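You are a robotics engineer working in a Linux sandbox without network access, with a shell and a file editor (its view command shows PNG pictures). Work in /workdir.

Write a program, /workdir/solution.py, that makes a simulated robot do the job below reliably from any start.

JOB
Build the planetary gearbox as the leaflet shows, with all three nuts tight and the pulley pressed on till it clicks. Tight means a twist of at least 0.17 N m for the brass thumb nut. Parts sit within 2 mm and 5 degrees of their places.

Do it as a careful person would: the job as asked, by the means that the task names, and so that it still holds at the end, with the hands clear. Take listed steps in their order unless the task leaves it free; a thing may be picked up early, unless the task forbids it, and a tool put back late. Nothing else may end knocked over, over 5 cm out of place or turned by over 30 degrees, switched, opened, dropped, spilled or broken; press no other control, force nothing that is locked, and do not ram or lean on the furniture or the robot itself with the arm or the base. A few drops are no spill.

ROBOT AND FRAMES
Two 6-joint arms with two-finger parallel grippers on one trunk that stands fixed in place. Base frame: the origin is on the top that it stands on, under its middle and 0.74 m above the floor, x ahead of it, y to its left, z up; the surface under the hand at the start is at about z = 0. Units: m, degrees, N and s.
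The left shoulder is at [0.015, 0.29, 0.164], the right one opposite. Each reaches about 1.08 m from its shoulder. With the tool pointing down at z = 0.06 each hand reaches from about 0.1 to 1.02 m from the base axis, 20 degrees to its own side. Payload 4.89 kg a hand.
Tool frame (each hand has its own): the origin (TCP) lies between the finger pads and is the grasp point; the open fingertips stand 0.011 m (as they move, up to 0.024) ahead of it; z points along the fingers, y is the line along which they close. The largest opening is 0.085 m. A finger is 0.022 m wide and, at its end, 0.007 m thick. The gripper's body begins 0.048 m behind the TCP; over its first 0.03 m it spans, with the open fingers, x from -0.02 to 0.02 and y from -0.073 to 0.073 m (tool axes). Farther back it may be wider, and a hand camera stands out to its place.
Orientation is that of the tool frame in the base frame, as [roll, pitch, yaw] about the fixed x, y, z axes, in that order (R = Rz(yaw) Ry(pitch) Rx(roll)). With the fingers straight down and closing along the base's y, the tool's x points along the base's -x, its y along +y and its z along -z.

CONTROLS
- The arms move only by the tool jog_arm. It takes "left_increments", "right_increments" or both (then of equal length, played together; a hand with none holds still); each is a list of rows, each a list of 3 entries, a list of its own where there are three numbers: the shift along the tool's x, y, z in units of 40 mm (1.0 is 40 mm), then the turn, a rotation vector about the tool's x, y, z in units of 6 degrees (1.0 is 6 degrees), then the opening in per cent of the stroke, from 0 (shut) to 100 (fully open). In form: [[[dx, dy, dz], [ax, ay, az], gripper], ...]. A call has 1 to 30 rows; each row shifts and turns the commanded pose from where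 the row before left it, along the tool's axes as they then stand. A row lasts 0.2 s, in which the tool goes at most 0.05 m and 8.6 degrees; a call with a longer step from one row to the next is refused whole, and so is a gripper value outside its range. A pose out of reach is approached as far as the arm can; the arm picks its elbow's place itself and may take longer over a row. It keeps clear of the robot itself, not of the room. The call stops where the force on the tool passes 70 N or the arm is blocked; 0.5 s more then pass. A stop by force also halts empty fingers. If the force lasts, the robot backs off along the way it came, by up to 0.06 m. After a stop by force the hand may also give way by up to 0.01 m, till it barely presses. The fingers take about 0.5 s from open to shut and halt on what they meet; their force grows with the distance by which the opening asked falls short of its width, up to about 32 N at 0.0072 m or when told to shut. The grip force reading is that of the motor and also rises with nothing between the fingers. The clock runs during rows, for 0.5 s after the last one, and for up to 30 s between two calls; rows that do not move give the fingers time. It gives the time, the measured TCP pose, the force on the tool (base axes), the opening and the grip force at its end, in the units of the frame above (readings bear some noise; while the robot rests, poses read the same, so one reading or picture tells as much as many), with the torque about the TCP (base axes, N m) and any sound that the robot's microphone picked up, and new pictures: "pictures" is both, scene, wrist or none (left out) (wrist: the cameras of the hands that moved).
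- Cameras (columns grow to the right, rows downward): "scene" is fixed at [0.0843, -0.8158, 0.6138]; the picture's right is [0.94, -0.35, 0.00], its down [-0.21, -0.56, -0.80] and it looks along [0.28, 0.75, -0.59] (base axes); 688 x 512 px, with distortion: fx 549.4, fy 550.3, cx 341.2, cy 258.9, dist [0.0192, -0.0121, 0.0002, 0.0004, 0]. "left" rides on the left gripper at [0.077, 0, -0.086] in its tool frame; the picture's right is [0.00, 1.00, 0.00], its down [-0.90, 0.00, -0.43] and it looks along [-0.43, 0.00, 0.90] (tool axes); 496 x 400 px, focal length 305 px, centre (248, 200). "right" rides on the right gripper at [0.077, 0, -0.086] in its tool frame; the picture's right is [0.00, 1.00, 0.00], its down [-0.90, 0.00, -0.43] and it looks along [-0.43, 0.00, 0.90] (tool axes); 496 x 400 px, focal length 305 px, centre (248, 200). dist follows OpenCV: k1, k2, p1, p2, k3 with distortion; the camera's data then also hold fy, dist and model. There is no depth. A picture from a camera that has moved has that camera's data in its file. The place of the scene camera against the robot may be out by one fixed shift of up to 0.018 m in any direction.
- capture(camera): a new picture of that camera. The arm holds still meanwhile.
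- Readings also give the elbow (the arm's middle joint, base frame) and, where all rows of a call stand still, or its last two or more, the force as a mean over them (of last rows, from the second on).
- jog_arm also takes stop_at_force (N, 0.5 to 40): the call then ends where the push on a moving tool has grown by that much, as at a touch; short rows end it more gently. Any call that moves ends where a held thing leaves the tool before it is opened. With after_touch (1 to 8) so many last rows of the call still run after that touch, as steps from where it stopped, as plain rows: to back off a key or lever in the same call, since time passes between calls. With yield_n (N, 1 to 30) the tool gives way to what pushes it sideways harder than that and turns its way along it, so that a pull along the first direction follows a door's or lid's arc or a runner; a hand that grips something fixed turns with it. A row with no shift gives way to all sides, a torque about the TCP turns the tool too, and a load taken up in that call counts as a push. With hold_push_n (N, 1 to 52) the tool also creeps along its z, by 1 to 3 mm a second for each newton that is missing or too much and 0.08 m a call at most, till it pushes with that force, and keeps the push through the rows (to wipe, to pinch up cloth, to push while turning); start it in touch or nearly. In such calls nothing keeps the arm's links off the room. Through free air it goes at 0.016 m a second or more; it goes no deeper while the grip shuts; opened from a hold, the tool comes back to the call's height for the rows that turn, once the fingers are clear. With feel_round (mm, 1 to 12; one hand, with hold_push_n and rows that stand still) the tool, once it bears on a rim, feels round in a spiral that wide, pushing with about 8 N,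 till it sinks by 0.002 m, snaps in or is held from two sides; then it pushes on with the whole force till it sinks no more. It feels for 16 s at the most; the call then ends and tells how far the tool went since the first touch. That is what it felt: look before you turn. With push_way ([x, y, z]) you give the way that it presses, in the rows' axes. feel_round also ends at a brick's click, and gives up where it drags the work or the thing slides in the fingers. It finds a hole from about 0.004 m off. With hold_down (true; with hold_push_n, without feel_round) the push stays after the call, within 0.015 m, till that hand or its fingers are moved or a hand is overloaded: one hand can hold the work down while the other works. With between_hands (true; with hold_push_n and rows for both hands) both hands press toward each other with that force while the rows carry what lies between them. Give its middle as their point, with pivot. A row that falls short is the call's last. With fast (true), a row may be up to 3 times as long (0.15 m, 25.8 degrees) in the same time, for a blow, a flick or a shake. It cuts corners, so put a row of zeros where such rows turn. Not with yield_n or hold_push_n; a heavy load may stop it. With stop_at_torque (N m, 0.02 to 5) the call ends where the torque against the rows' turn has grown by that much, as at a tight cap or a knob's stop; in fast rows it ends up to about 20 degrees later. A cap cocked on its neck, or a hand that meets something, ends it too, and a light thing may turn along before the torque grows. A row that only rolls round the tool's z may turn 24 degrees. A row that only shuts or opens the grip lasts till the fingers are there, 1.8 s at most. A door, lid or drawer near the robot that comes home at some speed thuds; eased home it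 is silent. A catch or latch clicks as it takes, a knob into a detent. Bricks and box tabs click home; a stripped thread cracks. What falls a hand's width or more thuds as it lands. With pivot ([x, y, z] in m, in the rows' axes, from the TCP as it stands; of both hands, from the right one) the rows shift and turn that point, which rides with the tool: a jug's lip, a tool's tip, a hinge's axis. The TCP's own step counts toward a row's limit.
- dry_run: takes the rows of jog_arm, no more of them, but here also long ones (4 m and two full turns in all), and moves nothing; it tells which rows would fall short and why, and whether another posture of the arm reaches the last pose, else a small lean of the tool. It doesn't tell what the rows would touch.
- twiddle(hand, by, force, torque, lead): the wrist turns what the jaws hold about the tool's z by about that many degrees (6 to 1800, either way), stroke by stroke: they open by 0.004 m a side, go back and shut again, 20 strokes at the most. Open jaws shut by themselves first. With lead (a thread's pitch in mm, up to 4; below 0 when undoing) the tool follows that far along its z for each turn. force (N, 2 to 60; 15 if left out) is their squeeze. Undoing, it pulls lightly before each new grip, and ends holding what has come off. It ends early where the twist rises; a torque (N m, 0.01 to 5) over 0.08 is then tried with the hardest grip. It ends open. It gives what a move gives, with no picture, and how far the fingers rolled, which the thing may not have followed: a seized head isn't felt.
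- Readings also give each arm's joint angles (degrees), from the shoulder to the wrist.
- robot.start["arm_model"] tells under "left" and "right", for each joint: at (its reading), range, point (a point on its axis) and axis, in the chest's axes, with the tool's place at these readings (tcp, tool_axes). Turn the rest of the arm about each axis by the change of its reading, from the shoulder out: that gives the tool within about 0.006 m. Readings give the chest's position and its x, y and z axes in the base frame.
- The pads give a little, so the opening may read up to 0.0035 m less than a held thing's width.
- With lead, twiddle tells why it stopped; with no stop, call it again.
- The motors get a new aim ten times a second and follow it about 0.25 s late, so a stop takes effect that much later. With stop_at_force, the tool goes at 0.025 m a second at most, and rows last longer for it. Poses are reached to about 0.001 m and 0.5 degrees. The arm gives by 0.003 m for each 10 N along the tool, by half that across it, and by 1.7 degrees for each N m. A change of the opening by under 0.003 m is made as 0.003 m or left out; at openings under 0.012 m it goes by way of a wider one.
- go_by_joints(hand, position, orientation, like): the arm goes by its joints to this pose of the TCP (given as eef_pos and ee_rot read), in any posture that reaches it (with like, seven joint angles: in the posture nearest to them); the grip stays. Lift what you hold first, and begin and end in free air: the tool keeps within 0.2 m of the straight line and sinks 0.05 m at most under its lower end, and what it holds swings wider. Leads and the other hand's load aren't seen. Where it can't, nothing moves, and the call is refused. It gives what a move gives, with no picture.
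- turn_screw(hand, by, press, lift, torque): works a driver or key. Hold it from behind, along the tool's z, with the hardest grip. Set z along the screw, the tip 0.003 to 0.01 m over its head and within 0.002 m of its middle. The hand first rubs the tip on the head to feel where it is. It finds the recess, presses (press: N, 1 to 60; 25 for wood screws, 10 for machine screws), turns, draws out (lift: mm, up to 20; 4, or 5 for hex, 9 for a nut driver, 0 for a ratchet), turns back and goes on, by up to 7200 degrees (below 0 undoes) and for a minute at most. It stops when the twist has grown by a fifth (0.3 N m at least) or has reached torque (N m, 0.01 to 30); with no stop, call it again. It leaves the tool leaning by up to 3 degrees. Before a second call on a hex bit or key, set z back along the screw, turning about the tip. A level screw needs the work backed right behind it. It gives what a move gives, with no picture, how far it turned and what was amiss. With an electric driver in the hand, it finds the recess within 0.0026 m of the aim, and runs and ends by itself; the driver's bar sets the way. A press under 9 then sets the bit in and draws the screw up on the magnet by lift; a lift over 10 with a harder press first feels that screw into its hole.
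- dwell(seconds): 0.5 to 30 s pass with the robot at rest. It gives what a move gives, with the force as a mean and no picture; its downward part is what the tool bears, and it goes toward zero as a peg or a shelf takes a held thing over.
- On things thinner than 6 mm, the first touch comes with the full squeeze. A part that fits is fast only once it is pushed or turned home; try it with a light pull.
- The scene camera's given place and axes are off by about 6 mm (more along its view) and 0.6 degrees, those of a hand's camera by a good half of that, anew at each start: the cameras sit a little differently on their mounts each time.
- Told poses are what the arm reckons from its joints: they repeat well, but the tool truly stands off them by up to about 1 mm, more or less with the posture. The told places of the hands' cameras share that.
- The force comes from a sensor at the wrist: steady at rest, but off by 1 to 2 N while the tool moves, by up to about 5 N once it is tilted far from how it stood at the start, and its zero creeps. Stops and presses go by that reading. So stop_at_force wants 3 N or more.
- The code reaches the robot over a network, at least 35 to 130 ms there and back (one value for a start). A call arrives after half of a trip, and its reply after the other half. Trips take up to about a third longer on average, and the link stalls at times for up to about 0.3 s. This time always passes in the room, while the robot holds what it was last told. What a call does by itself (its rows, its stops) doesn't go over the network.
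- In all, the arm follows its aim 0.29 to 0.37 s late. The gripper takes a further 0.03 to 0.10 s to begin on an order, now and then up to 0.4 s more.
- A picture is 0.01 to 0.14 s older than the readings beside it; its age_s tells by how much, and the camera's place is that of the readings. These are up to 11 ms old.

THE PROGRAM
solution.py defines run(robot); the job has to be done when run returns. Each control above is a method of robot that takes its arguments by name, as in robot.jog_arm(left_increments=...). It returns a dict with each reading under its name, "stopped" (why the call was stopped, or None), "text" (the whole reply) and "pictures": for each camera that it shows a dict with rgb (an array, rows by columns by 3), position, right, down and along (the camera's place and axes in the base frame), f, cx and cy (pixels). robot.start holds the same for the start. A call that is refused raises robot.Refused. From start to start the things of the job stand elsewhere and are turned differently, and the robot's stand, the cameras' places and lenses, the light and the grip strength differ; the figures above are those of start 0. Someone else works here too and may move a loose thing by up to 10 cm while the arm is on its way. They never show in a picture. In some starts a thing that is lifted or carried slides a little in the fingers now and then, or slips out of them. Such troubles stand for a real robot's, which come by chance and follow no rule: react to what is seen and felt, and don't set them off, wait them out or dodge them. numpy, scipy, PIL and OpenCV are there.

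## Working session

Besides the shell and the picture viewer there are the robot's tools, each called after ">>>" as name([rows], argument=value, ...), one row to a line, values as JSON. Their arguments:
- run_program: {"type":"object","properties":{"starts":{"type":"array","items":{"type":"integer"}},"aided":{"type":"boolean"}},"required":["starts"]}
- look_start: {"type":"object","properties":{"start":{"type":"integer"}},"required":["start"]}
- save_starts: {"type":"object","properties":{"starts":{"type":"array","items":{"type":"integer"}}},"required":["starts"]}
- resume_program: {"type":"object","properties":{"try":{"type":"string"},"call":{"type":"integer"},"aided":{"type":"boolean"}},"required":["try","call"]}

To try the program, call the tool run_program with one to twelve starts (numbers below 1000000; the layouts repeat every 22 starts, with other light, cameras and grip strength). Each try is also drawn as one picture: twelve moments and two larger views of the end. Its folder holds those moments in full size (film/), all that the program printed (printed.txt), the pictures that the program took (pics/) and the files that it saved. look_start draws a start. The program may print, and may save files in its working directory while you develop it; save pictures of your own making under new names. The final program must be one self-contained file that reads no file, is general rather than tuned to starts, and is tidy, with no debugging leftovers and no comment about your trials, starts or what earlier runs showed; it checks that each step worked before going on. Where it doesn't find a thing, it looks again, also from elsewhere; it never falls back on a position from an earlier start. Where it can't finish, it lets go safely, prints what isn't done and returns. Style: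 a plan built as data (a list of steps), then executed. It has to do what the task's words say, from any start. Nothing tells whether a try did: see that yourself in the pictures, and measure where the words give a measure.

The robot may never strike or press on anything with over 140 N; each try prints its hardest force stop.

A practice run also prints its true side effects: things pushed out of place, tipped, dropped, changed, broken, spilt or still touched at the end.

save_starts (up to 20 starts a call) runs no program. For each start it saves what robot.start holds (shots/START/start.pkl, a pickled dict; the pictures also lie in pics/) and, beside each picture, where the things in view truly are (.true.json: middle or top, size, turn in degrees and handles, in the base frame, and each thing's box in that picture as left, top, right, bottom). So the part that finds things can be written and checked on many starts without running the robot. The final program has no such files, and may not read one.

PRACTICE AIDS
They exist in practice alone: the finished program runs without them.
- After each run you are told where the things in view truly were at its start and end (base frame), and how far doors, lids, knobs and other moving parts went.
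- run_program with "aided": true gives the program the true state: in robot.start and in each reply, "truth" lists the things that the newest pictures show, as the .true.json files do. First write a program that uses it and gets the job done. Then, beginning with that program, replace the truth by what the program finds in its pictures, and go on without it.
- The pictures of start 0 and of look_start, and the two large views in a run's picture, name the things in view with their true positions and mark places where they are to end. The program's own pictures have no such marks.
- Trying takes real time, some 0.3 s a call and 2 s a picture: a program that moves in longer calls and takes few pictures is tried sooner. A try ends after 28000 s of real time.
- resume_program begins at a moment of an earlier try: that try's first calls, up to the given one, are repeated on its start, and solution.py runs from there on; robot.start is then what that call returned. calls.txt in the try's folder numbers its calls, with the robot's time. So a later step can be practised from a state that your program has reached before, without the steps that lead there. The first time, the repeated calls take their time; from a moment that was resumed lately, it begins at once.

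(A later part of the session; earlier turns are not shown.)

>>> run_program(starts=[342,338,337,339,333,330,334,340,341,343,351,335])

```text
start 342: the program ran to its end; ended at 1123 s after 312 calls; force stops 0; side effects: none; picture: runs/026_start342/film.png
truly, at the start (base frame, m): gearbox housing middle [0.241, 0.016, 0.034], turned -178.0 degrees; large bearing middle [0.22, 0.33, 0.006], turned 10.0 degrees; planet carrier middle [0.227, 0.328, 0.021], turned 74.0 degrees; planet pin middle [0.496, 0.278, 0.015], turned 164.0 degrees; planet gear middle [0.359, 0.062, 0.011], turned 24.0 degrees; planet pin middle [0.197, 0.123, 0.015], turned 110.0 degrees; planet pin middle [0.45, 0.276, 0.015], turned 46.0 degrees; planet gear middle [0.208, 0.179, 0.011], turned -40.0 degrees; ring gear middle [0.358, -0.17, 0.007], turned 26.0 degrees; gearbox cover middle [0.341, -0.353, 0.014], turned -87.0 degrees; small bearing middle [0.214, -0.335, 0.005], turned -96.0 degrees; brass thumb nut middle [0.226, -0.222, 0.007], turned -169.0 degrees; brass thumb nut middle [0.432, -0.325, 0.007], turned -98.0 degrees; brass thumb nut middle [0.431, 0.023, 0.007], turned -33.0 degrees; belt pulley middle [0.203, -0.161, 0.008], turned -156.0 degrees; gearbox leaflet middle [0.602, -0.015, 0.133], turned -95.0 degrees
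truly, at the end (base frame, m): gearbox housing middle [0.24, 0.015, 0.034], turned -179.0 degrees; planet carrier middle [0.247, 0.018, 0.022], turned 60.0 degrees; planet pin middle [0.264, 0.008, 0.039], turned 116.0 degrees; planet gear middle [0.218, 0.008, 0.041], turned 43.0 degrees; planet pin middle [0.241, 0.049, 0.039], turned 99.0 degrees; planet gear middle [0.241, 0.049, 0.041], turned -51.0 degrees; planet pin middle [0.217, 0.008, 0.039], turned 46.0 degrees; planet gear middle [0.264, 0.008, 0.041], turned -53.0 degrees; ring gear middle [0.235, 0.024, 0.037], turned 61.0 degrees; sun gear middle [0.241, 0.022, 0.06], turned 118.0 degrees; brass thumb nut middle [0.193, 0.048, 0.069], turned -149.0 degrees; brass thumb nut middle [0.287, 0.049, 0.069], turned -42.0 degrees; belt pulley middle [0.241, 0.022, 0.085], turned -126.0 degrees
The gearbox is built.

start 338: the program ran to its end; ended at 722 s after 284 calls; force stops 0; side effects: none; picture: runs/026_start338/film.png
truly, at the start (base frame, m): gearbox housing middle [0.113, 0.229, 0.034], turned 86.0 degrees; large bearing middle [0.232, 0.016, 0.006], turned -143.0 degrees; planet carrier middle [0.207, 0.103, 0.021], turned 17.0 degrees; planet pin middle [0.482, 0.235, 0.015], turned -107.0 degrees; planet gear middle [0.373, 0.09, 0.011], turned 30.0 degrees; planet pin middle [0.337, 0.289, 0.015], turned 68.0 degrees; planet gear middle [0.373, 0.196, 0.011], turned -70.0 degrees; planet gear middle [0.372, -0.067, 0.011], turned 102.0 degrees; ring gear middle [0.112, -0.106, 0.007], turned -79.0 degrees; sun gear middle [0.465, -0.09, 0.03], turned 8.0 degrees; gearbox cover middle [0.443, -0.403, 0.014], turned -172.0 degrees; small bearing middle [0.237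, -0.186, 0.005], turned -111.0 degrees; brass thumb nut middle [0.295, -0.017, 0.007], turned 109.0 degrees; brass thumb nut middle [0.313, -0.182, 0.007], turned 32.0 degrees; brass thumb nut middle [0.312, -0.132, 0.007], turned -63.0 degrees; belt pulley middle [0.461, -0.24, 0.008], turned 164.0 degrees
truly, at the end (base frame, m): gearbox housing middle [0.193, 0.125, 0.034], turned 102.0 degrees; planet carrier middle [0.205, 0.128, 0.022], turned 109.0 degrees; planet pin middle [0.179, 0.144, 0.039], turned -149.0 degrees; planet gear middle [0.193, 0.1, 0.041], turned 2.0 degrees; planet pin middle [0.193, 0.1, 0.039], turned -29.0 degrees; planet gear middle [0.179, 0.144, 0.041], turned -98.0 degrees; planet pin middle [0.224, 0.135, 0.039], turned 103.0 degrees; planet gear middle [0.224, 0.135, 0.041], turned 96.0 degrees; ring gear middle [0.201, 0.132, 0.037], turned -18.0 degrees; sun gear middle [0.215, 0.119, 0.052], turned 119.0 degrees; gearbox cover middle [0.31, -0.306, 0.014], turned -173.0 degrees; brass thumb nut middle [0.295, -0.017, 0.007], turned 109.0 degrees; brass thumb nut middle [0.313, -0.182, 0.007], turned 32.0 degrees; brass thumb nut middle [0.312, -0.132, 0.007], turned -63.0 degrees; belt pulley middle [0.461, -0.24, 0.008], turned 164.0 degrees
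While trying to stand the housing: the pin is not where it was.
While trying to stand the housing: the pin is not where it was.
While trying to stand the housing: the pin is not where it was.
While trying to seat the planet gear: the planet gear slipped out of the fingers.
Stopped: no sun gear is to be seen. Not done: seat the sun gear, seat the cover, screw the thumb nut, screw the thumb nut, screw the thumb nut, seat the small bearing, seat the pulley, press the pulley.

start 337: the program ran to its end; ended at 1180 s after 318 calls; force stops 0; side effects: none; picture: runs/026_start337/film.png
truly, at the start (base frame, m): gearbox housing middle [0.325, -0.011, 0.034], turned 119.0 degrees; large bearing middle [0.111, -0.003, 0.006], turned 125.0 degrees; planet carrier middle [0.168, 0.177, 0.021], turned -12.0 degrees; planet pin middle [0.259, 0.156, 0.015], turned -178.0 degrees; planet gear middle [0.45, 0.041, 0.011], turned 155.0 degrees; planet pin middle [0.233, 0.18, 0.015], turned -60.0 degrees; planet gear middle [0.475, 0.257, 0.011], turned -50.0 degrees; planet pin middle [0.262, 0.324, 0.015], turned -153.0 degrees; planet gear middle [0.118, 0.075, 0.011], turned -151.0 degrees; ring gear middle [0.355, -0.189, 0.007], turned -77.0 degrees; sun gear middle [0.138, -0.08, 0.03], turned 141.0 degrees; gearbox cover middle [0.331, -0.333, 0.014], turned -89.0 degrees; small bearing middle [0.565, -0.327, 0.005], turned -102.0 degrees; brass thumb nut middle [0.431, -0.397, 0.007], turned 166.0 degrees; brass thumb nut middle [0.465, -0.175, 0.007], turned 50.0 degrees; belt pulley middle [0.208, -0.039, 0.008], turned -130.0 degrees
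truly, at the end (base frame, m): gearbox housing middle [0.323, -0.012, 0.034], turned 119.0 degrees; planet carrier middle [0.328, -0.016, 0.022], turned -2.0 degrees; planet pin middle [0.352, 0.004, 0.039], turned -170.0 degrees; planet gear middle [0.305, 0.005, 0.041], turned 174.0 degrees; planet pin middle [0.305, 0.005, 0.039], turned -81.0 degrees; planet gear middle [0.328, -0.036, 0.041], turned -90.0 degrees; planet pin middle [0.328, -0.036, 0.039], turned 126.0 degrees; planet gear middle [0.352, 0.004, 0.041], turned -113.0 degrees; ring gear middle [0.328, -0.003, 0.037], turned -1.0 degrees; sun gear middle [0.328, -0.009, 0.06], turned 146.0 degrees; gearbox cover middle [0.328, -0.003, 0.058], turned -1.0 degrees; brass thumb nut middle [0.281, -0.035, 0.069], turned -155.0 degrees; brass thumb nut middle [0.375, -0.036, 0.069], turned -173.0 degrees; brass thumb nut middle [0.329, 0.045, 0.069], turned 58.0 degrees; belt pulley middle [0.328, -0.009, 0.085], turned -151.0 degrees
While trying to seat the small bearing: the fingers did not get hold of the small bearing.
The gearbox is built.

start 339: the program ran to its end; ended at 1440 s after 321 calls; force stops 0; side effects: none; picture: runs/026_start339/film.png
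truly, at the start (base frame, m): gearbox housing middle [0.301, -0.033, 0.034], turned -89.0 degrees; large bearing middle [0.209, 0.078, 0.006], turned 39.0 degrees; planet carrier middle [0.399, 0.184, 0.021], turned -170.0 degrees; planet pin middle [0.261, 0.156, 0.015], turned 147.0 degrees; planet gear middle [0.303, 0.305, 0.011], turned -10.0 degrees; planet pin middle [0.323, 0.046, 0.015], turned -176.0 degrees; planet gear middle [0.185, -0.048, 0.011], turned -160.0 degrees; planet pin middle [0.438, 0.27, 0.015], turned -176.0 degrees; planet gear middle [0.419, 0.021, 0.011], turned 76.0 degrees; ring gear middle [0.325, -0.164, 0.007], turned -90.0 degrees; sun gear middle [0.245, -0.297, 0.03], turned -30.0 degrees; gearbox cover middle [0.416, -0.414, 0.014], turned -111.0 degrees; small bearing middle [0.12, -0.306, 0.005], turned 95.0 degrees; brass thumb nut middle [0.211, -0.12, 0.007], turned 170.0 degrees; brass thumb nut middle [0.241, -0.196, 0.007], turned 3.0 degrees; brass thumb nut middle [0.298, -0.428, 0.007], turned 90.0 degrees
truly, at the end (base frame, m): gearbox housing middle [0.3, -0.034, 0.034], turned -88.0 degrees; planet carrier middle [0.298, -0.028, 0.022], turned 156.0 degrees; planet pin middle [0.268, -0.037, 0.039], turned 145.0 degrees; planet gear middle [0.268, -0.037, 0.041], turned -66.0 degrees; planet pin middle [0.306, -0.009, 0.039], turned 176.0 degrees; planet gear middle [0.306, -0.01, 0.041], turned -162.0 degrees; planet pin middle [0.311, -0.056, 0.039], turned 133.0 degrees; planet gear middle [0.311, -0.056, 0.041], turned 53.0 degrees; ring gear middle [0.3, -0.034, 0.037], turned -88.0 degrees; gearbox cover middle [0.3, -0.034, 0.058], turned -88.0 degrees; brass thumb nut middle [0.269, -0.082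, 0.069], turned 123.0 degrees; brass thumb nut middle [0.266, 0.012, 0.069], turned 58.0 degrees; brass thumb nut middle [0.348, -0.033, 0.069], turned 136.0 degrees; belt pulley middle [0.295, -0.034, 0.085], turned 20.0 degrees
The gearbox is built.

start 333: the program ran to its end; ended at 1133 s after 309 calls; force stops 0; side effects: none; picture: runs/026_start333/film.png
truly, at the start (base frame, m): gearbox housing middle [0.319, -0.041, 0.034], turned -176.0 degrees; large bearing middle [0.174, 0.192, 0.006], turned 47.0 degrees; planet carrier middle [0.253, 0.101, 0.016], turned -139.0 degrees; planet pin middle [0.472, 0.129, 0.015], turned -130.0 degrees; planet gear middle [0.496, 0.275, 0.011], turned 121.0 degrees; planet pin middle [0.473, -0.052, 0.015], turned -4.0 degrees; planet gear middle [0.372, 0.357, 0.011], turned -74.0 degrees; planet pin middle [0.379, 0.292, 0.015], turned -179.0 degrees; planet gear middle [0.212, 0.34, 0.011], turned 13.0 degrees; ring gear middle [0.364, -0.215, 0.007], turned -94.0 degrees; sun gear middle [0.379, 0.06, 0.03], turned -18.0 degrees; gearbox cover middle [0.29, -0.429, 0.014], turned -143.0 degrees; small bearing middle [0.112, -0.123, 0.005], turned -21.0 degrees; brass thumb nut middle [0.383, 0.187, 0.007], turned 133.0 degrees; brass thumb nut middle [0.435, -0.125, 0.007], turned -55.0 degrees; belt pulley middle [0.18, -0.035, 0.008], turned 109.0 degrees
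truly, at the end (base frame, m): gearbox housing middle [0.318, -0.042, 0.034], turned -175.0 degrees; ring gear middle [0.322, -0.033, 0.037], turned -55.0 degrees; sun gear middle [0.318, -0.037, 0.06], turned -34.0 degrees; gearbox cover middle [0.322, -0.033, 0.058], turned -55.0 degrees; brass thumb nut middle [0.361, -0.006, 0.069], turned 61.0 degrees; brass thumb nut middle [0.322, -0.09, 0.069], turned -44.0 degrees; brass thumb nut middle [0.268, -0.014, 0.069], turned -53.0 degrees; belt pulley middle [0.318, -0.037, 0.085], turned 91.0 degrees; gauge rest middle [0.375, 0.76, 0.027], turned -90.0 degrees
The gearbox is built.

start 330: the program ran to its end; ended at 464 s after 219 calls; force stops 0; side effects: none; picture: runs/026_start330/film.png
truly, at the start (base frame, m): gearbox housing middle [0.398, -0.022, 0.034], turned 30.0 degrees; large bearing middle [0.121, 0.098, 0.006], turned 155.0 degrees; planet carrier middle [0.177, 0.305, 0.021], turned -98.0 degrees; planet pin middle [0.21, -0.04, 0.015], turned 167.0 degrees; planet gear middle [0.477, 0.21, 0.011], turned -79.0 degrees; planet pin middle [0.43, 0.267, 0.015], turned 112.0 degrees; planet gear middle [0.404, 0.32, 0.011], turned -21.0 degrees; planet pin middle [0.2, 0.023, 0.015], turned -6.0 degrees; planet gear middle [0.227, 0.168, 0.011], turned 109.0 degrees; ring gear middle [0.357, -0.177, 0.007], turned -84.0 degrees; sun gear middle [0.2, -0.088, 0.03], turned -136.0 degrees; gearbox cover middle [0.318, -0.314, 0.014], turned -87.0 degrees; small bearing middle [0.48, -0.313, 0.005], turned -20.0 degrees; brass thumb nut middle [0.215, -0.387, 0.007], turned -3.0 degrees; brass thumb nut middle [0.274, -0.456, 0.007], turned -38.0 degrees; brass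 thumb nut middle [0.254, -0.152, 0.007], turned 53.0 degrees
truly, at the end (base frame, m): gearbox housing middle [0.398, -0.022, 0.034], turned 30.0 degrees; planet carrier middle [0.393, -0.027, 0.022], turned -90.0 degrees; planet pin middle [0.21, -0.04, 0.015], turned 167.0 degrees; planet gear middle [0.477, 0.21, 0.011], turned -79.0 degrees; planet pin middle [0.449, 0.08, 0.015], turned 70.0 degrees; planet gear middle [0.404, 0.32, 0.011], turned -21.0 degrees; planet pin middle [0.373, -0.027, 0.039], turned 24.0 degrees; planet gear middle [0.227, 0.168, 0.011], turned 109.0 degrees; ring gear middle [0.357, -0.177, 0.007], turned -84.0 degrees; sun gear middle [0.2, -0.088, 0.03], turned -136.0 degrees; gearbox cover middle [0.318, -0.314, 0.014], turned -87.0 degrees; small bearing middle [0.48, -0.313, 0.005], turned -20.0 degrees; brass thumb nut middle [0.254, -0.152, 0.007], turned 53.0 degrees; belt pulley middle [0.092, -0.134, 0.008], turned -11.0 degrees
Stopped: no attempt to seat the pin worked. Not done: seat the pin, seat the pin, seat the ring gear, seat the planet gear, seat the planet gear, seat the planet gear, seat the sun gear, seat the cover, screw the thumb nut, screw the thumb nut, screw the thumb nut, seat the small bearing, seat the pulley, press the pulley.

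start 334: the program ran to its end; ended at 1281 s after 353 calls; force stops 0; side effects: none; picture: runs/026_start334/film.png
truly, at the start (base frame, m): gearbox housing middle [0.323, 0.051, 0.034], turned -93.0 degrees; large bearing middle [0.131, 0.072, 0.006], turned -46.0 degrees; planet carrier middle [0.459, 0.032, 0.021], turned 110.0 degrees; planet gear middle [0.225, 0.008, 0.011], turned -138.0 degrees; planet gear middle [0.379, -0.052, 0.011], turned -52.0 degrees; planet gear middle [0.438, 0.194, 0.011], turned 138.0 degrees; ring gear middle [0.355, -0.161, 0.007], turned -105.0 degrees; sun gear middle [0.228, -0.368, 0.03], turned 144.0 degrees; gearbox cover middle [0.399, -0.342, 0.014], turned 85.0 degrees; small bearing middle [0.149, -0.015, 0.005], turned -142.0 degrees; brass thumb nut middle [0.125, -0.208, 0.007], turned 156.0 degrees; brass thumb nut middle [0.319, -0.053, 0.007], turned -78.0 degrees; brass thumb nut middle [0.138, -0.137, 0.007], turned 27.0 degrees; belt pulley middle [0.228, -0.099, 0.008], turned -3.0 degrees; gearbox leaflet middle [0.613, 0.005, 0.133], turned -89.0 degrees; shaft rest middle [0.31, 0.22, 0.011], turned -90.0 degrees
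truly, at the end (base frame, m): gearbox housing middle [0.322, 0.049, 0.034], turned -94.0 degrees; ring gear middle [0.322, 0.049, 0.037], turned -94.0 degrees; gearbox cover middle [0.312, 0.045, 0.058], turned 146.0 degrees; small bearing middle [0.308, 0.047, 0.085], turned 158.0 degrees; brass thumb nut middle [0.37, 0.046, 0.069], turned 115.0 degrees; brass thumb nut middle [0.292, 0.098, 0.069], turned -108.0 degrees; brass thumb nut middle [0.286, 0.005, 0.069], turned 2.0 degrees; belt pulley middle [0.228, -0.099, 0.008], turned -3.0 degrees
While trying to seat the pin: the pin slipped out of the fingers.
While trying to seat the small bearing: the small bearing slipped out of the fingers.
Stopped: no small bearing is to be seen. Not done: seat the small bearing, seat the pulley, press the pulley.

start 340: the program ran to its end; ended at 1172 s after 316 calls; force stops 0; side effects: none; picture: runs/026_start340/film.png
truly, at the start (base frame, m): gearbox housing middle [0.334, 0.04, 0.034], turned 179.0 degrees; large bearing middle [0.434, 0.266, 0.006], turned -148.0 degrees; planet carrier middle [0.231, 0.368, 0.021], turned -91.0 degrees; planet pin middle [0.332, 0.13, 0.015], turned 63.0 degrees; planet gear middle [0.276, -0.058, 0.011], turned -56.0 degrees; planet pin middle [0.201, 0.243, 0.015], turned -111.0 degrees; planet gear middle [0.45, 0.363, 0.011], turned -6.0 degrees; planet pin middle [0.378, 0.282, 0.015], turned -19.0 degrees; planet gear middle [0.155, 0.298, 0.011], turned 73.0 degrees; ring gear middle [0.162, 0.115, 0.007], turned 50.0 degrees; sun gear middle [0.5, -0.308, 0.03], turned 65.0 degrees; gearbox cover middle [0.23, -0.202, 0.014], turned -60.0 degrees; small bearing middle [0.363, -0.096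, 0.005], turned -102.0 degrees; brass thumb nut middle [0.441, 0.11, 0.007], turned -175.0 degrees; brass thumb nut middle [0.429, -0.162, 0.007], turned 76.0 degrees; brass thumb nut middle [0.486, -0.251, 0.007], turned -129.0 degrees
truly, at the end (base frame, m): gearbox housing middle [0.333, 0.039, 0.034], turned 179.0 degrees; planet carrier middle [0.333, 0.052, 0.022], turned 179.0 degrees; planet pin middle [0.31, 0.032, 0.039], turned 12.0 degrees; planet gear middle [0.357, 0.031, 0.041], turned -53.0 degrees; planet pin middle [0.356, 0.031, 0.039], turned -131.0 degrees; planet gear middle [0.334, 0.071, 0.041], turned -55.0 degrees; planet pin middle [0.334, 0.072, 0.039], turned -61.0 degrees; planet gear middle [0.31, 0.032, 0.041], turned 41.0 degrees; ring gear middle [0.328, 0.048, 0.037], turned 59.0 degrees; gearbox cover middle [0.338, 0.048, 0.058], turned -61.0 degrees; small bearing middle [0.333, 0.045, 0.071], turned -73.0 degrees; brass thumb nut middle [0.38, 0.071, 0.069], turned 6.0 degrees; brass thumb nut middle [0.332, -0.009, 0.069], turned 64.0 degrees; brass thumb nut middle [0.287, 0.073, 0.069], turned -102.0 degrees; belt pulley middle [0.333, 0.045, 0.085], turned 34.0 degrees; dial gauge middle [0.375, 0.836, 0.065], turned -90.0 degrees
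While trying to seat the cover: the cover slipped out of the fingers.
The gearbox is built.

start 341: the program ran to its end; ended at 1198 s after 337 calls; force stops 0; side effects: none; picture: runs/026_start341/film.png
truly, at the start (base frame, m): gearbox housing middle [0.271, 0.015, 0.034], turned -11.0 degrees; large bearing middle [0.125, -0.081, 0.006], turned -143.0 degrees; planet carrier middle [0.019, 0.199, 0.021], turned 91.0 degrees; planet pin middle [0.026, 0.122, 0.015], turned -98.0 degrees; planet gear middle [0.13, 0.094, 0.011], turned -129.0 degrees; planet pin middle [0.156, 0.042, 0.015], turned 38.0 degrees; planet gear middle [0.381, 0.217, 0.011], turned -9.0 degrees; planet gear middle [0.422, 0.145, 0.011], turned 173.0 degrees; ring gear middle [0.303, -0.147, 0.007], turned -66.0 degrees; sun gear middle [0.061, -0.1, 0.03], turned -96.0 degrees; small bearing middle [0.386, 0.018, 0.005], turned -157.0 degrees; brass thumb nut middle [0.142, -0.001, 0.007], turned -178.0 degrees; brass thumb nut middle [0.189, -0.106, 0.007], turned -32.0 degrees; brass thumb nut middle [0.407, -0.219, 0.007], turned 15.0 degrees; belt pulley middle [0.132, -0.195, 0.008], turned -174.0 degrees; gearbox leaflet middle [0.571, -0.038, 0.133], turned -90.0 degrees
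truly, at the end (base frame, m): gearbox housing middle [0.269, 0.014, 0.034], turned -9.0 degrees; planet carrier middle [0.274, 0.011, 0.022], turned 109.0 degrees; planet pin middle [0.263, -0.018, 0.039], turned -3.0 degrees; planet gear middle [0.293, 0.017, 0.041], turned -118.0 degrees; planet pin middle [0.294, 0.017, 0.039], turned 86.0 degrees; planet gear middle [0.248, 0.026, 0.041], turned -48.0 degrees; planet pin middle [0.248, 0.026, 0.039], turned -130.0 degrees; planet gear middle [0.263, -0.018, 0.041], turned 145.0 degrees; ring gear middle [0.269, 0.014, 0.037], turned -9.0 degrees; gearbox cover middle [0.273, 0.005, 0.058], turned -129.0 degrees; small bearing middle [0.268, 0.008, 0.071], turned -145.0 degrees; brass thumb nut middle [0.31, -0.025, 0.069], turned 118.0 degrees; brass thumb nut middle [0.276, 0.062, 0.069], turned 153.0 degrees; brass thumb nut middle [0.218, -0.011, 0.069], turned 32.0 degrees; belt pulley middle [0.268, 0.008, 0.085], turned -165.0 degrees; dial gauge middle [0.325, 0.786, 0.065], turned -90.0 degrees
While trying to seat the pin: the fingers did not get hold of the pin.
The gearbox is built.

start 343: the program ran to its end; ended at 1166 s after 319 calls; force stops 0; side effects: none; picture: runs/026_start343/film.png
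truly, at the start (base frame, m): gearbox housing middle [0.181, -0.045, 0.034], turned 1.0 degrees; large bearing middle [0.12, 0.287, 0.006], turned -147.0 degrees; planet carrier middle [0.226, 0.073, 0.021], turned 17.0 degrees; planet pin middle [0.125, 0.061, 0.015], turned 174.0 degrees; planet gear middle [0.464, 0.031, 0.011], turned 158.0 degrees; planet pin middle [0.447, 0.274, 0.015], turned 60.0 degrees; planet gear middle [0.374, 0.127, 0.011], turned -92.0 degrees; planet pin middle [0.45, 0.182, 0.015], turned 27.0 degrees; planet gear middle [0.358, 0.046, 0.011], turned 100.0 degrees; ring gear middle [0.394, -0.182, 0.007], turned -96.0 degrees; gearbox cover middle [0.331, -0.33, 0.014], turned -90.0 degrees; small bearing middle [0.424, -0.059, 0.005], turned 40.0 degrees; brass thumb nut middle [0.295, -0.032, 0.007], turned 19.0 degrees; brass thumb nut middle [0.449, -0.372, 0.007], turned 132.0 degrees; belt pulley middle [0.168, -0.193, 0.008], turned 25.0 degrees; gearbox leaflet middle [0.602, -0.038, 0.133], turned -90.0 degrees
truly, at the end (base frame, m): gearbox housing middle [0.179, -0.046, 0.034], turned 1.0 degrees; planet carrier middle [0.18, -0.058, 0.022], turned 1.0 degrees; planet pin middle [0.156, -0.038, 0.039], turned -145.0 degrees; planet pin middle [0.18, -0.078, 0.039], turned -9.0 degrees; planet pin middle [0.202, -0.037, 0.039], turned 36.0 degrees; ring gear middle [0.184, -0.054, 0.037], turned -119.0 degrees; sun gear middle [0.179, -0.051, 0.06], turned -117.0 degrees; gearbox cover middle [0.179, -0.046, 0.058], turned 1.0 degrees; small bearing middle [0.179, -0.051, 0.071], turned 72.0 degrees; brass thumb nut middle [0.227, -0.078, 0.069], turned 60.0 degrees; brass thumb nut middle [0.179, 0.002, 0.069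], turned 6.0 degrees; brass thumb nut middle [0.133, -0.079, 0.069], turned 179.0 degrees; belt pulley middle [0.179, -0.051, 0.085], turned 65.0 degrees
The gearbox is built.

start 351: the program ran to its end; ended at 474 s after 173 calls; force stops 0; side effects: none; picture: runs/026_start351/film.png
truly, at the start (base frame, m): gearbox housing middle [0.279, 0.147, 0.034], turned -97.0 degrees; large bearing middle [0.124, 0.202, 0.006], turned 44.0 degrees; planet carrier middle [0.383, 0.401, 0.021], turned 99.0 degrees; planet pin middle [0.374, 0.098, 0.015], turned -99.0 degrees; planet gear middle [0.539, 0.379, 0.011], turned 66.0 degrees; planet gear middle [0.344, 0.255, 0.011], turned -143.0 degrees; planet pin middle [0.389, 0.279, 0.015], turned 4.0 degrees; ring gear middle [0.129, 0.045, 0.007], turned 81.0 degrees; sun gear middle [0.304, 0.009, 0.03], turned -92.0 degrees; gearbox cover middle [0.111, -0.236, 0.014], turned 32.0 degrees; small bearing middle [0.281, -0.15, 0.005], turned 71.0 degrees; brass thumb nut middle [0.056, -0.109, 0.007], turned -8.0 degrees; brass thumb nut middle [0.4, -0.011, 0.007], turned 18.0 degrees; brass thumb nut middle [0.393, -0.107, 0.007], turned 101.0 degrees; belt pulley middle [0.396, -0.194, 0.008], turned -120.0 degrees; gearbox leaflet middle [0.538, 0.108, 0.133], turned -90.0 degrees
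truly, at the end (base frame, m): gearbox housing middle [0.278, 0.149, 0.034], turned -99.0 degrees; planet carrier middle [0.275, 0.143, 0.022], turned 22.0 degrees; planet pin middle [0.289, 0.171, 0.039], turned -48.0 degrees; planet gear middle [0.539, 0.379, 0.011], turned 66.0 degrees; planet pin middle [0.246, 0.153, 0.039], turned 11.0 degrees; planet gear middle [0.344, 0.255, 0.011], turned -143.0 degrees; planet pin middle [0.283, 0.124, 0.039], turned -41.0 degrees; planet gear middle [0.17, 0.374, 0.011], turned -134.0 degrees; ring gear middle [0.269, 0.146, 0.037], turned 141.0 degrees; sun gear middle [0.304, 0.009, 0.03], turned -92.0 degrees; gearbox cover middle [0.165, -0.078, 0.014], turned 62.0 degrees; small bearing middle [0.281, -0.15, 0.005], turned 71.0 degrees; brass thumb nut middle [0.056, -0.109, 0.007], turned -8.0 degrees; brass thumb nut middle [0.4, -0.011, 0.007], turned 18.0 degrees; brass thumb nut middle [0.393, -0.107, 0.007], turned 101.0 degrees; belt pulley middle [0.396, -0.194, 0.008], turned -120.0 degrees
While trying to seat the ring gear: the ring gear slipped out of the fingers.
Stopped: no ring gear is to be seen. Not done: seat the ring gear, seat the planet gear, seat the planet gear, seat the planet gear, seat the sun gear, seat the cover, screw the thumb nut, screw the thumb nut, screw the thumb nut, seat the small bearing, seat the pulley, press the pulley.

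start 335: the program ran to its end; ended at 1074 s after 290 calls; force stops 0; side effects: none; picture: runs/026_start335/film.png
truly, at the start (base frame, m): gearbox housing middle [0.328, -0.001, 0.034], turned 96.0 degrees; large bearing middle [0.189, -0.059, 0.006], turned 176.0 degrees; planet carrier middle [0.211, 0.353, 0.021], turned -29.0 degrees; planet pin middle [0.42, -0.036, 0.015], turned 41.0 degrees; planet gear middle [0.378, 0.339, 0.011], turned 134.0 degrees; planet pin middle [0.385, 0.236, 0.015], turned 38.0 degrees; planet gear middle [0.381, 0.191, 0.011], turned -113.0 degrees; planet pin middle [0.438, 0.309, 0.015], turned 173.0 degrees; planet gear middle [0.143, 0.232, 0.011], turned -28.0 degrees; ring gear middle [0.126, 0.123, 0.007], turned -167.0 degrees; sun gear middle [0.055, -0.184, 0.03], turned -110.0 degrees; gearbox cover middle [0.315, -0.322, 0.014], turned -23.0 degrees; small bearing middle [0.399, -0.136, 0.005], turned -179.0 degrees; brass thumb nut middle [0.343, -0.152, 0.007], turned 140.0 degrees; brass thumb nut middle [0.436, 0.074, 0.007], turned 43.0 degrees; brass thumb nut middle [0.343, 0.1, 0.007], turned -34.0 degrees
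truly, at the end (base frame, m): gearbox housing middle [0.327, -0.002, 0.034], turned 96.0 degrees; planet carrier middle [0.329, 0.005, 0.022], turned -143.0 degrees; planet pin middle [0.322, -0.025, 0.039], turned -4.0 degrees; planet gear middle [0.316, 0.021, 0.041], turned 77.0 degrees; planet pin middle [0.359, 0.003, 0.039], turned 15.0 degrees; planet gear middle [0.359, 0.003, 0.041], turned -139.0 degrees; planet pin middle [0.316, 0.021, 0.039], turned 129.0 degrees; planet gear middle [0.322, -0.025, 0.041], turned -19.0 degrees; ring gear middle [0.336, -0.005, 0.037], turned -144.0 degrees; gearbox cover middle [0.335, 0.005, 0.058], turned -24.0 degrees; small bearing middle [0.333, 0.0, 0.071], turned -145.0 degrees; brass thumb nut middle [0.279, -0.007, 0.069], turned 132.0 degrees; brass thumb nut middle [0.364, -0.045, 0.069], turned 10.0 degrees; brass thumb nut middle [0.354, 0.048, 0.069], turned 132.0 degrees; belt pulley middle [0.333, 0.0, 0.085], turned -154.0 degrees; dial gauge middle [0.375, 0.836, 0.065], turned -90.0 degrees
The gearbox is built.
```

```bash
cd /workdir; for n in 338 334 340 351; do echo == $n; grep -B7 "SLIP" runs/026_start$n/log.txt | grep -E "grip|SLIP|held|gearbox by" | cut -c1-260; done; echo; awk '/===== 11 /{f=1} f' runs/026_start338/log.txt | grep -v "found" | cut -c1-220 | head -40
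```

```text
== 338
[183 441s 464r] grip 18.1 31.1 err (-0.43 0.05 0.29 | r-0.2 p-0.1 y0.0) None
[184 442s 467r]    said ['stopped in row 4 (left hand): the held thing left the tool; the commanded pose is now the measured one']
[184 442s 467r] SLIP planet gear (341.49 98.32 40.30 | r-0.2 p-0.1 y-2.9) gearbox [142. -27.  17.] ['stopped in row 4 (left hand): the held thing left the tool; the commanded pose is now the measured one']
== 334
[74 197s 212r] grip 8.0 30.6 err (-0.25 0.31 0.40 | r0.2 p-0.1 y-0.4) None
[85 215s 225r] grip 8.0 30.8 err (-0.15 -0.39 -0.12 | r0.0 p0.1 y-0.2) None
[86 217s 228r]    said ['stopped in row 7 (left hand): the held thing left the tool; the commanded pose is now the measured one']
[86 217s 228r] SLIP pin (389.90 98.56 56.80 | r0.2 p-0.1 y-17.4) gearbox [73. 48. 37.] ['head pan, tilt: [-3.5, 64.9]', 'stopped in row 7 (left hand): the held thing left the tool; the commanded pose is now the measured one']
[318 1144s 2046r] grip 31.7 30.3 err (-0.43 -0.06 0.20 | r0.0 p0.0 y0.1) None
[319 1148s 2052r] held (0.43 0.00 29.50 | r0.0 p0.0 y-45.1) best (0.29 -0.06 29.50 | r0.0 p0.0 y-45.1) other (-0.45 -0.02 30.50 | r0.0 p-0.4 y-45.1) [0.8 0.8] None [241.7  28.5 109.9]
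[319 1148s 2052r] gearbox by cover (-0.55 0.11 0.00 | r0.0 p0.0 y-0.8) 0.68
[320 1151s 2057r]    said ['stopped in row 7 (right hand): the held thing left the tool; the commanded pose is now the measured one']
[320 1151s 2057r] SLIP small bearing (315.19 48.29 95.10 | r-0.4 p0.1 y-25.4) gearbox [-0. -1. 66.] ['head pan, tilt: [-3.5, 64.9]', 'stopped in row 7 (right hand): the held thing left the tool; the commanded pose is now the measured one']
== 340
[213 489s 691r] grip 41.9 30.6 err (-0.23 -0.27 0.71 | r-0.1 p-0.1 y0.1) None
[214 491s 694r]    said ['stopped in row 9 (right hand): the held thing left the tool; the commanded pose is now the measured one']
[214 491s 694r] SLIP cover (305.49 -82.95 85.90 | r-0.3 p0.2 y63.7) gearbox [ -29. -129.   65.] ['stopped in row 9 (right hand): the held thing left the tool; the commanded pose is now the measured one']
== 351
[125 301s 367r]    said ['the left tool went since the first touch: [-0.0005, -0.0001, -0.0004]', 'stopped in row 3 (left hand): it sank and bears again, or is held from two sides; the commanded pose is now the measured one']
[125 301s 367r] felt (0.35 0.16 -2.80 | r-0.0 p-0.3 y0.6) ['the left tool went since the first touch: [-0.0005, -0.0001, -0.0004]', 'head pan, tilt: [-3.9, 63.0]', 'stopped in row 3 (left hand): it sank and bears again, or is held from two sides; the commanded
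[127 305s 376r]    said ['stopped in row 13 (left hand): the held thing left the tool; the commanded pose is now the measured one']
[127 305s 376r] SLIP ring gear (272.89 147.39 78.69 | r-0.3 p0.3 y141.9) gearbox [-0. -1. 51.] ['head pan, tilt: [-3.9, 63.0]', 'stopped in row 13 (left hand): the held thing left the tool; the commanded pose is now the measured one']

[215 505s 571r] ===== 11 sun gear
[215 505s 571r] sun phases [106.  81.  25.]
[215 505s 571r] sun phases [106.  81.  25.]
[218 510s 576r] hold left (466.21 -89.72 51.70 | r0.0 p0.0 y146.8) 12 14 direct part (466.21 -89.72 0.00 | r0.0 p0.0 y11.8)
[221 516s 580r] grip 12.0 30.4 err (-0.42 -0.30 0.10 | r-0.2 p0.1 y-0.1) None
[221 516s 580r] sun phases [106.  81.  25.]
[222 521s 586r] held (0.33 0.00 51.60 | r-0.2 p-0.1 y135.1) best (1.96 0.07 51.60 | r-0.2 p-0.1 y135.8) other (-14.76 -0.75 50.91 | r-17.8 p15.7 y132.4) [0.13 0.32] None [259.2  84.5 114.7]
[222 521s 586r] gearbox by ring gear (0.31 -0.03 0.00 | r0.0 p0.0 y0.0) 0.67
[222 521s 586r] carrier (-0.39 0.33 1.00 | r0.0 p0.0 y5.4)
[222 521s 587r] sun phases [95. 70. 60.]
[225 526s 603r] lowered (0.23 -0.11 -17.90 | r0.1 p0.1 y0.1) [-2.1  0.4 -0.4]
[226 530s 619r] rubbed 0.7 (0.57 0.52 -2.30 | r0.3 p-0.3 y0.4) [-4.7  1.3  5. ]
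[227 531s 625r] lowered (-0.31 0.37 -15.60 | r-0.2 p0.1 y-0.2) [-1.1 -0.5 -0.7]
[228 534s 641r] rubbed 0.7 (-0.83 0.59 -4.80 | r-0.1 p0.0 y0.2) [-4.2  0.6  3.3]
[229 535s 647r] lowered (1.06 0.13 -9.20 | r0.1 p0.0 y-0.2) [-0.9  0.3 -1.4]
[230 539s 661r] rubbed 0.7 (-0.13 0.86 -3.70 | r-0.1 p0.1 y-0.3) [-7.8  0.6  5.2]
[231 540s 666r] lowered (2.44 0.61 -4.29 | r0.4 p0.4 y0.4) [-4.2 -0.8 -0.6]
[232 543s 680r] rubbed 0.7 (2.88 -1.23 -9.38 | r-0.2 p-0.9 y0.6) [-0.6 -0.2  4.1]
[233 545s 684r] lowered (0.37 1.00 4.40 | r-0.2 p0.1 y-0.3) [-0.6  0.6 -1.3]
[236 550s 691r] gearbox by ring gear (0.20 -0.63 0.00 | r0.0 p0.0 y0.0) 0.68
[236 550s 691r] carrier (-0.17 1.10 1.00 | r0.0 p0.0 y6.2)
[236 550s 692r] placed (-0.78 -0.29 0.00 | r0.1 p-0.0 y0.4) 0.33 None
[237 557s 696r] gearbox by ring gear (-0.23 -0.26 0.00 | r0.0 p0.0 y-0.1) 0.68
[237 557s 697r] carrier (-0.16 0.95 1.00 | r0.0 p0.0 y7.6)
[237 557s 697r] placed (0.25 -0.10 0.00 | r-0.2 p0.1 y-2.7) 0.28 None
[238 561s 700r] gearbox by ring gear (0.08 -0.00 0.00 | r0.0 p0.0 y0.0) 0.71
[238 561s 700r] carrier (0.00 1.07 1.00 | r0.0 p0.0 y6.4)
[238 561s 701r] placed (0.78 -0.34 -0.01 | r0.2 p0.0 y-2.2) 0.24 None
[239 566s 704r] gearbox by ring gear (0.06 -0.07 0.00 | r0.0 p0.0 y-0.0) 0.68
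[239 566s 704r] carrier (-0.20 0.73 1.00 | r0.0 p0.0 y7.8)
[239 566s 704r] placed (-0.22 0.22 -0.02 | r-0.3 p0.2 y1.8) 0.22 None
[263 654s 785r] hold right (442.47 -398.01 42.51 | r0.0 p0.0 y158.1) 42 14 relay part (442.47 -398.01 0.00 | r0.0 p0.0 y68.1)
[266 660s 790r] grip 41.6 31.3 err (0.46 0.15 -0.99 | r0.0 p0.2 y-0.1) None
[271 670s 803r] set down cover (310.00 -300.00 0.00 | r-0.0 p0.0 y68.1)
[283 713s 843r] PRINT Stopped: no sun gear is to be seen. Not done: seat the sun gear, seat the cover, screw the thumb nut, screw the thumb nut, screw the thumb nut, seat the small bearing, seat the pulley, press the pul
```

```bash
cd /workdir && awk '/===== 4 /{f=1} f' runs/026_start330/log.txt | grep -v "found" | cut -c1-220 | head -70
```

```text
[61 174s 165r] ===== 4 pin
[64 178s 169r] hold left (199.94 23.72 38.68 | r0.0 p0.0 y120.1) 8 14 direct part (199.94 23.72 0.00 | r0.0 p0.0 y0.1)
[67 184s 172r] grip 8.1 26.6 err (-0.56 0.33 0.18 | r-0.3 p-0.1 y0.4) None
[68 189s 176r] held (0.62 0.00 38.50 | r-0.1 p-0.3 y119.6) best (-0.57 0.12 38.50 | r-0.1 p-0.3 y119.6) other (-0.42 0.08 38.33 | r0.0 p-0.4 y119.6) [0.65 0.64] None [383.7 -87.2 100.2]
[68 189s 176r] gearbox by housing (0.13 0.17 0.00 | r0.0 p0.0 y0.2) 0.55
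[68 189s 176r] carrier (-0.14 0.49 1.00 | r0.0 p0.0 y120.6)
[70 194s 182r] lowered (-0.10 0.18 0.99 | r0.1 p-0.1 y0.4) [-1.6  0.6  3.9]
[73 199s 187r] gearbox by housing (-0.05 -0.04 0.00 | r0.0 p0.0 y-0.4) 0.58
[73 199s 187r] carrier (-0.41 0.38 1.00 | r0.0 p0.0 y119.8)
[73 199s 187r] placed (-0.05 -0.21 0.01 | r0.0 p-0.1 y-0.0) 0.34 None
[74 205s 192r] gearbox by housing (-0.24 -0.02 0.00 | r0.0 p0.0 y0.6) 0.63
[74 205s 192r] carrier (-0.35 0.16 1.00 | r0.0 p0.0 y119.4)
[74 205s 192r] placed (0.17 -0.34 -0.01 | r-0.0 p0.0 y-0.0) 0.75 None
[74 205s 192r] ===== 5 pin
[77 212s 198r] hold left (429.64 266.80 38.68 | r0.0 p0.0 y-179.9) 8 14 direct part (429.64 266.80 0.00 | r0.0 p0.0 y0.1)
[80 218s 203r] grip 8.1 26.1 err (-0.06 -0.20 -0.12 | r0.1 p0.1 y-0.2) None
[81 223s 211r] held (-0.01 0.00 38.80 | r0.1 p0.1 y-179.8) best (-1.37 0.27 38.80 | r0.1 p0.1 y-179.8) other (-1.45 0.30 38.66 | r-0.1 p2.8 y-179.8) [0.4  0.53] None [452.2  10.6  99.8]
[86 232s 219r] set down pin (450.00 80.00 0.00 | r0.0 p0.0 y-30.0)
[89 235s 223r] hold left (448.98 80.32 38.68 | r0.0 p0.0 y149.9) 8 14 direct part (448.98 80.32 0.00 | r0.0 p0.0 y-0.1)
[92 240s 229r] grip 8.1 27.2 err (-0.11 0.04 -0.32 | r-0.4 p0.2 y-0.0) None
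[93 244s 233r] held (-0.02 0.00 39.00 | r-0.4 p-0.0 y150.0) best (0.34 0.30 39.00 | r-0.4 p-0.0 y150.0) other (-0.79 0.18 39.37 | r-1.7 p2.1 y150.0) [0.46 0.62] None [452.2  10.8  99.7]
[98 252s 240r] set down pin (450.00 80.00 0.00 | r0.0 p0.0 y0.0)
[101 255s 243r] hold left (449.20 81.66 38.68 | r0.0 p0.0 y150.1) 8 14 direct part (449.20 81.66 0.00 | r0.0 p0.0 y0.1)
[104 261s 246r] grip 8.1 26.8 err (-0.69 0.21 -0.42 | r0.1 p-0.3 y-0.0) None
[105 264s 250r] held (0.89 0.00 39.10 | r0.2 p-0.2 y150.0) best (0.49 0.34 39.10 | r0.2 p-0.2 y150.0) other (-0.51 0.06 39.00 | r-1.1 p2.0 y150.0) [0.45 0.56] None [451.2  10.9  99.2]
[110 273s 257r] set down pin (450.00 80.00 0.00 | r0.0 p0.0 y0.0)
[113 276s 260r] hold left (449.73 80.89 38.68 | r0.0 p0.0 y150.0) 8 14 direct part (449.73 80.89 0.00 | r0.0 p0.0 y-0.0)
[116 282s 265r] grip 8.1 26.9 err (-0.24 -0.08 -0.82 | r-0.2 p0.0 y-0.0) None
[117 285s 272r] held (0.24 -0.00 39.50 | r-0.2 p-0.1 y150.0) best (-0.81 0.21 39.50 | r-0.2 p-0.1 y150.0) other (-0.74 0.14 39.32 | r-1.3 p2.4 y150.0) [0.41 0.53] None [452.6  11.7 100. ]
[122 294s 281r] set down pin (450.00 80.00 0.00 | r0.0 p0.0 y0.0)
[125 296s 284r] hold left (449.61 80.51 38.68 | r0.0 p0.0 y149.9) 8 14 direct part (449.61 80.51 0.00 | r0.0 p0.0 y-0.1)
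[128 302s 288r] grip 8.1 26.9 err (-0.03 0.12 0.38 | r-0.2 p0.1 y0.1) None
[129 306s 292r] held (-0.04 0.00 38.30 | r-0.2 p-0.0 y149.9) best (0.65 0.09 38.30 | r-0.2 p-0.0 y149.9) other (-0.83 0.08 38.19 | r-1.8 p2.3 y149.8) [0.39 0.59] None [452.4  11.1 100.2]
[134 314s 300r] set down pin (450.00 80.00 0.00 | r0.0 p0.0 y0.0)
[137 317s 303r] hold left (449.37 80.22 38.68 | r0.0 p0.0 y150.0) 8 14 direct part (449.37 80.22 0.00 | r0.0 p0.0 y-0.0)
[140 323s 307r] grip 8.1 26.7 err (0.10 0.03 0.38 | r0.3 p0.1 y-0.2) None
[141 326s 311r] held (-0.16 0.00 38.30 | r0.2 p0.2 y150.2) best (-1.15 0.34 38.30 | r0.2 p0.2 y150.2) other (-2.04 0.11 38.61 | r-1.1 p2.6 y150.2) [0.37 0.57] None [452.2  11.4  99.8]
[146 335s 320r] set down pin (450.00 80.00 0.00 | r0.0 p0.0 y0.0)
[149 338s 323r] hold left (449.07 80.41 38.68 | r0.0 p-0.0 y149.9) 8 14 direct part (449.07 80.41 0.00 | r0.0 p0.0 y-0.1)
[152 344s 326r] grip 8.1 26.5 err (0.09 -0.18 0.38 | r0.0 p-0.2 y0.2) None
[153 347s 330r] held (0.04 0.00 38.30 | r0.1 p-0.2 y149.8) best (0.64 0.46 38.30 | r0.1 p-0.2 y149.8) other (-0.73 0.17 38.20 | r-1.2 p2.2 y149.8) [0.47 0.61] None [453.   10.4 100.1]
[158 356s 338r] set down pin (450.00 80.00 0.00 | r0.0 p0.0 y0.0)
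[161 359s 341r] hold left (449.14 81.14 38.68 | r0.0 p0.0 y149.9) 8 14 direct part (449.14 81.14 0.00 | r0.0 p0.0 y-0.1)
[164 365s 345r] grip 8.1 26.8 err (-0.02 0.09 0.18 | r-0.4 p-0.1 y-0.1) None
[165 368s 350r] held (0.09 -0.00 38.50 | r-0.3 p-0.3 y150.1) best (0.69 0.22 38.50 | r-0.3 p-0.3 y150.1) other (-0.78 0.07 38.38 | r-1.8 p2.1 y150.0) [0.44 0.6 ] None [452.4  10.3 100.3]
[170 377s 357r] set down pin (450.00 80.00 0.00 | r0.0 p0.0 y0.0)
[173 380s 360r] hold left (449.81 80.37 38.68 | r0.0 p0.0 y150.1) 8 14 direct part (449.81 80.37 0.00 | r0.0 p0.0 y0.1)
[176 385s 364r] grip 8.1 26.6 err (-0.43 0.05 0.18 | r0.0 p0.2 y-0.0) None
[177 388s 368r] held (0.29 0.00 38.50 | r-0.1 p0.2 y150.0) best (-0.05 0.37 38.50 | r-0.1 p0.2 y150.0) other (-0.43 0.21 38.41 | r-1.5 p2.3 y150.0) [0.4  0.57] None [451.7  10.6  99.7]
[182 397s 375r] set down pin (450.00 80.00 0.00 | r0.0 p0.0 y0.0)
[185 400s 378r] hold left (450.13 80.55 38.68 | r0.0 p0.0 y150.0) 8 14 direct part (450.13 80.55 0.00 | r0.0 p0.0 y-0.0)
[188 406s 382r] grip 8.1 27.2 err (-0.48 0.11 -0.22 | r-0.3 p0.4 y-0.2) None
[189 409s 385r] held (0.21 -0.00 38.90 | r-0.5 p0.2 y150.2) best (0.81 0.00 38.90 | r-0.5 p0.2 y150.2) other (-0.57 0.29 38.87 | r-1.5 p2.7 y150.2) [0.37 0.57] None [451.4  11.1 100.2]
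[194 418s 394r] set down pin (450.00 80.00 0.00 | r0.0 p0.0 y0.0)
[197 420s 397r] hold left (449.95 79.84 38.68 | r0.0 p0.0 y150.1) 8 14 direct part (449.95 79.84 0.00 | r0.0 p0.0 y0.1)
[200 426s 401r] grip 8.1 26.3 err (-0.25 -0.14 -0.02 | r0.1 p0.4 y-0.1) None
[201 429s 405r] held (-0.02 0.00 38.70 | r-0.1 p0.4 y150.1) best (-1.65 0.12 38.70 | r-0.1 p0.4 y150.1) other (-1.43 0.26 38.54 | r-1.3 p3.1 y150.1) [0.35 0.58] None [451.6  11.  100.7]
[206 438s 414r] set down pin (450.00 80.00 0.00 | r0.0 p0.0 y0.0)
[209 441s 417r] hold left (450.01 80.43 38.68 | r0.0 p0.0 y149.9) 8 14 direct part (450.01 80.43 0.00 | r0.0 p0.0 y-0.1)
[212 447s 420r] grip 8.1 26.9 err (-0.16 -0.30 0.48 | r0.3 p-0.2 y0.0) None
[213 450s 423r] held (0.29 0.00 38.20 | r0.4 p-0.0 y150.0) best (-0.77 0.14 38.20 | r0.4 p-0.0 y150.0) other (-0.57 0.34 38.06 | r-0.7 p2.6 y150.0) [0.43 0.62] None [452.7  10.3  99.7]
[213 450s 423r] PRINT Stopped: no attempt to seat the pin worked. Not done: seat the pin, seat the pin, seat the ring gear, seat the planet gear, seat the planet gear, seat the planet gear, seat the sun gear, seat the co
[218 459s 432r] set down pin (450.00 80.00 0.00 | r0.0 p0.0 y0.0)
```

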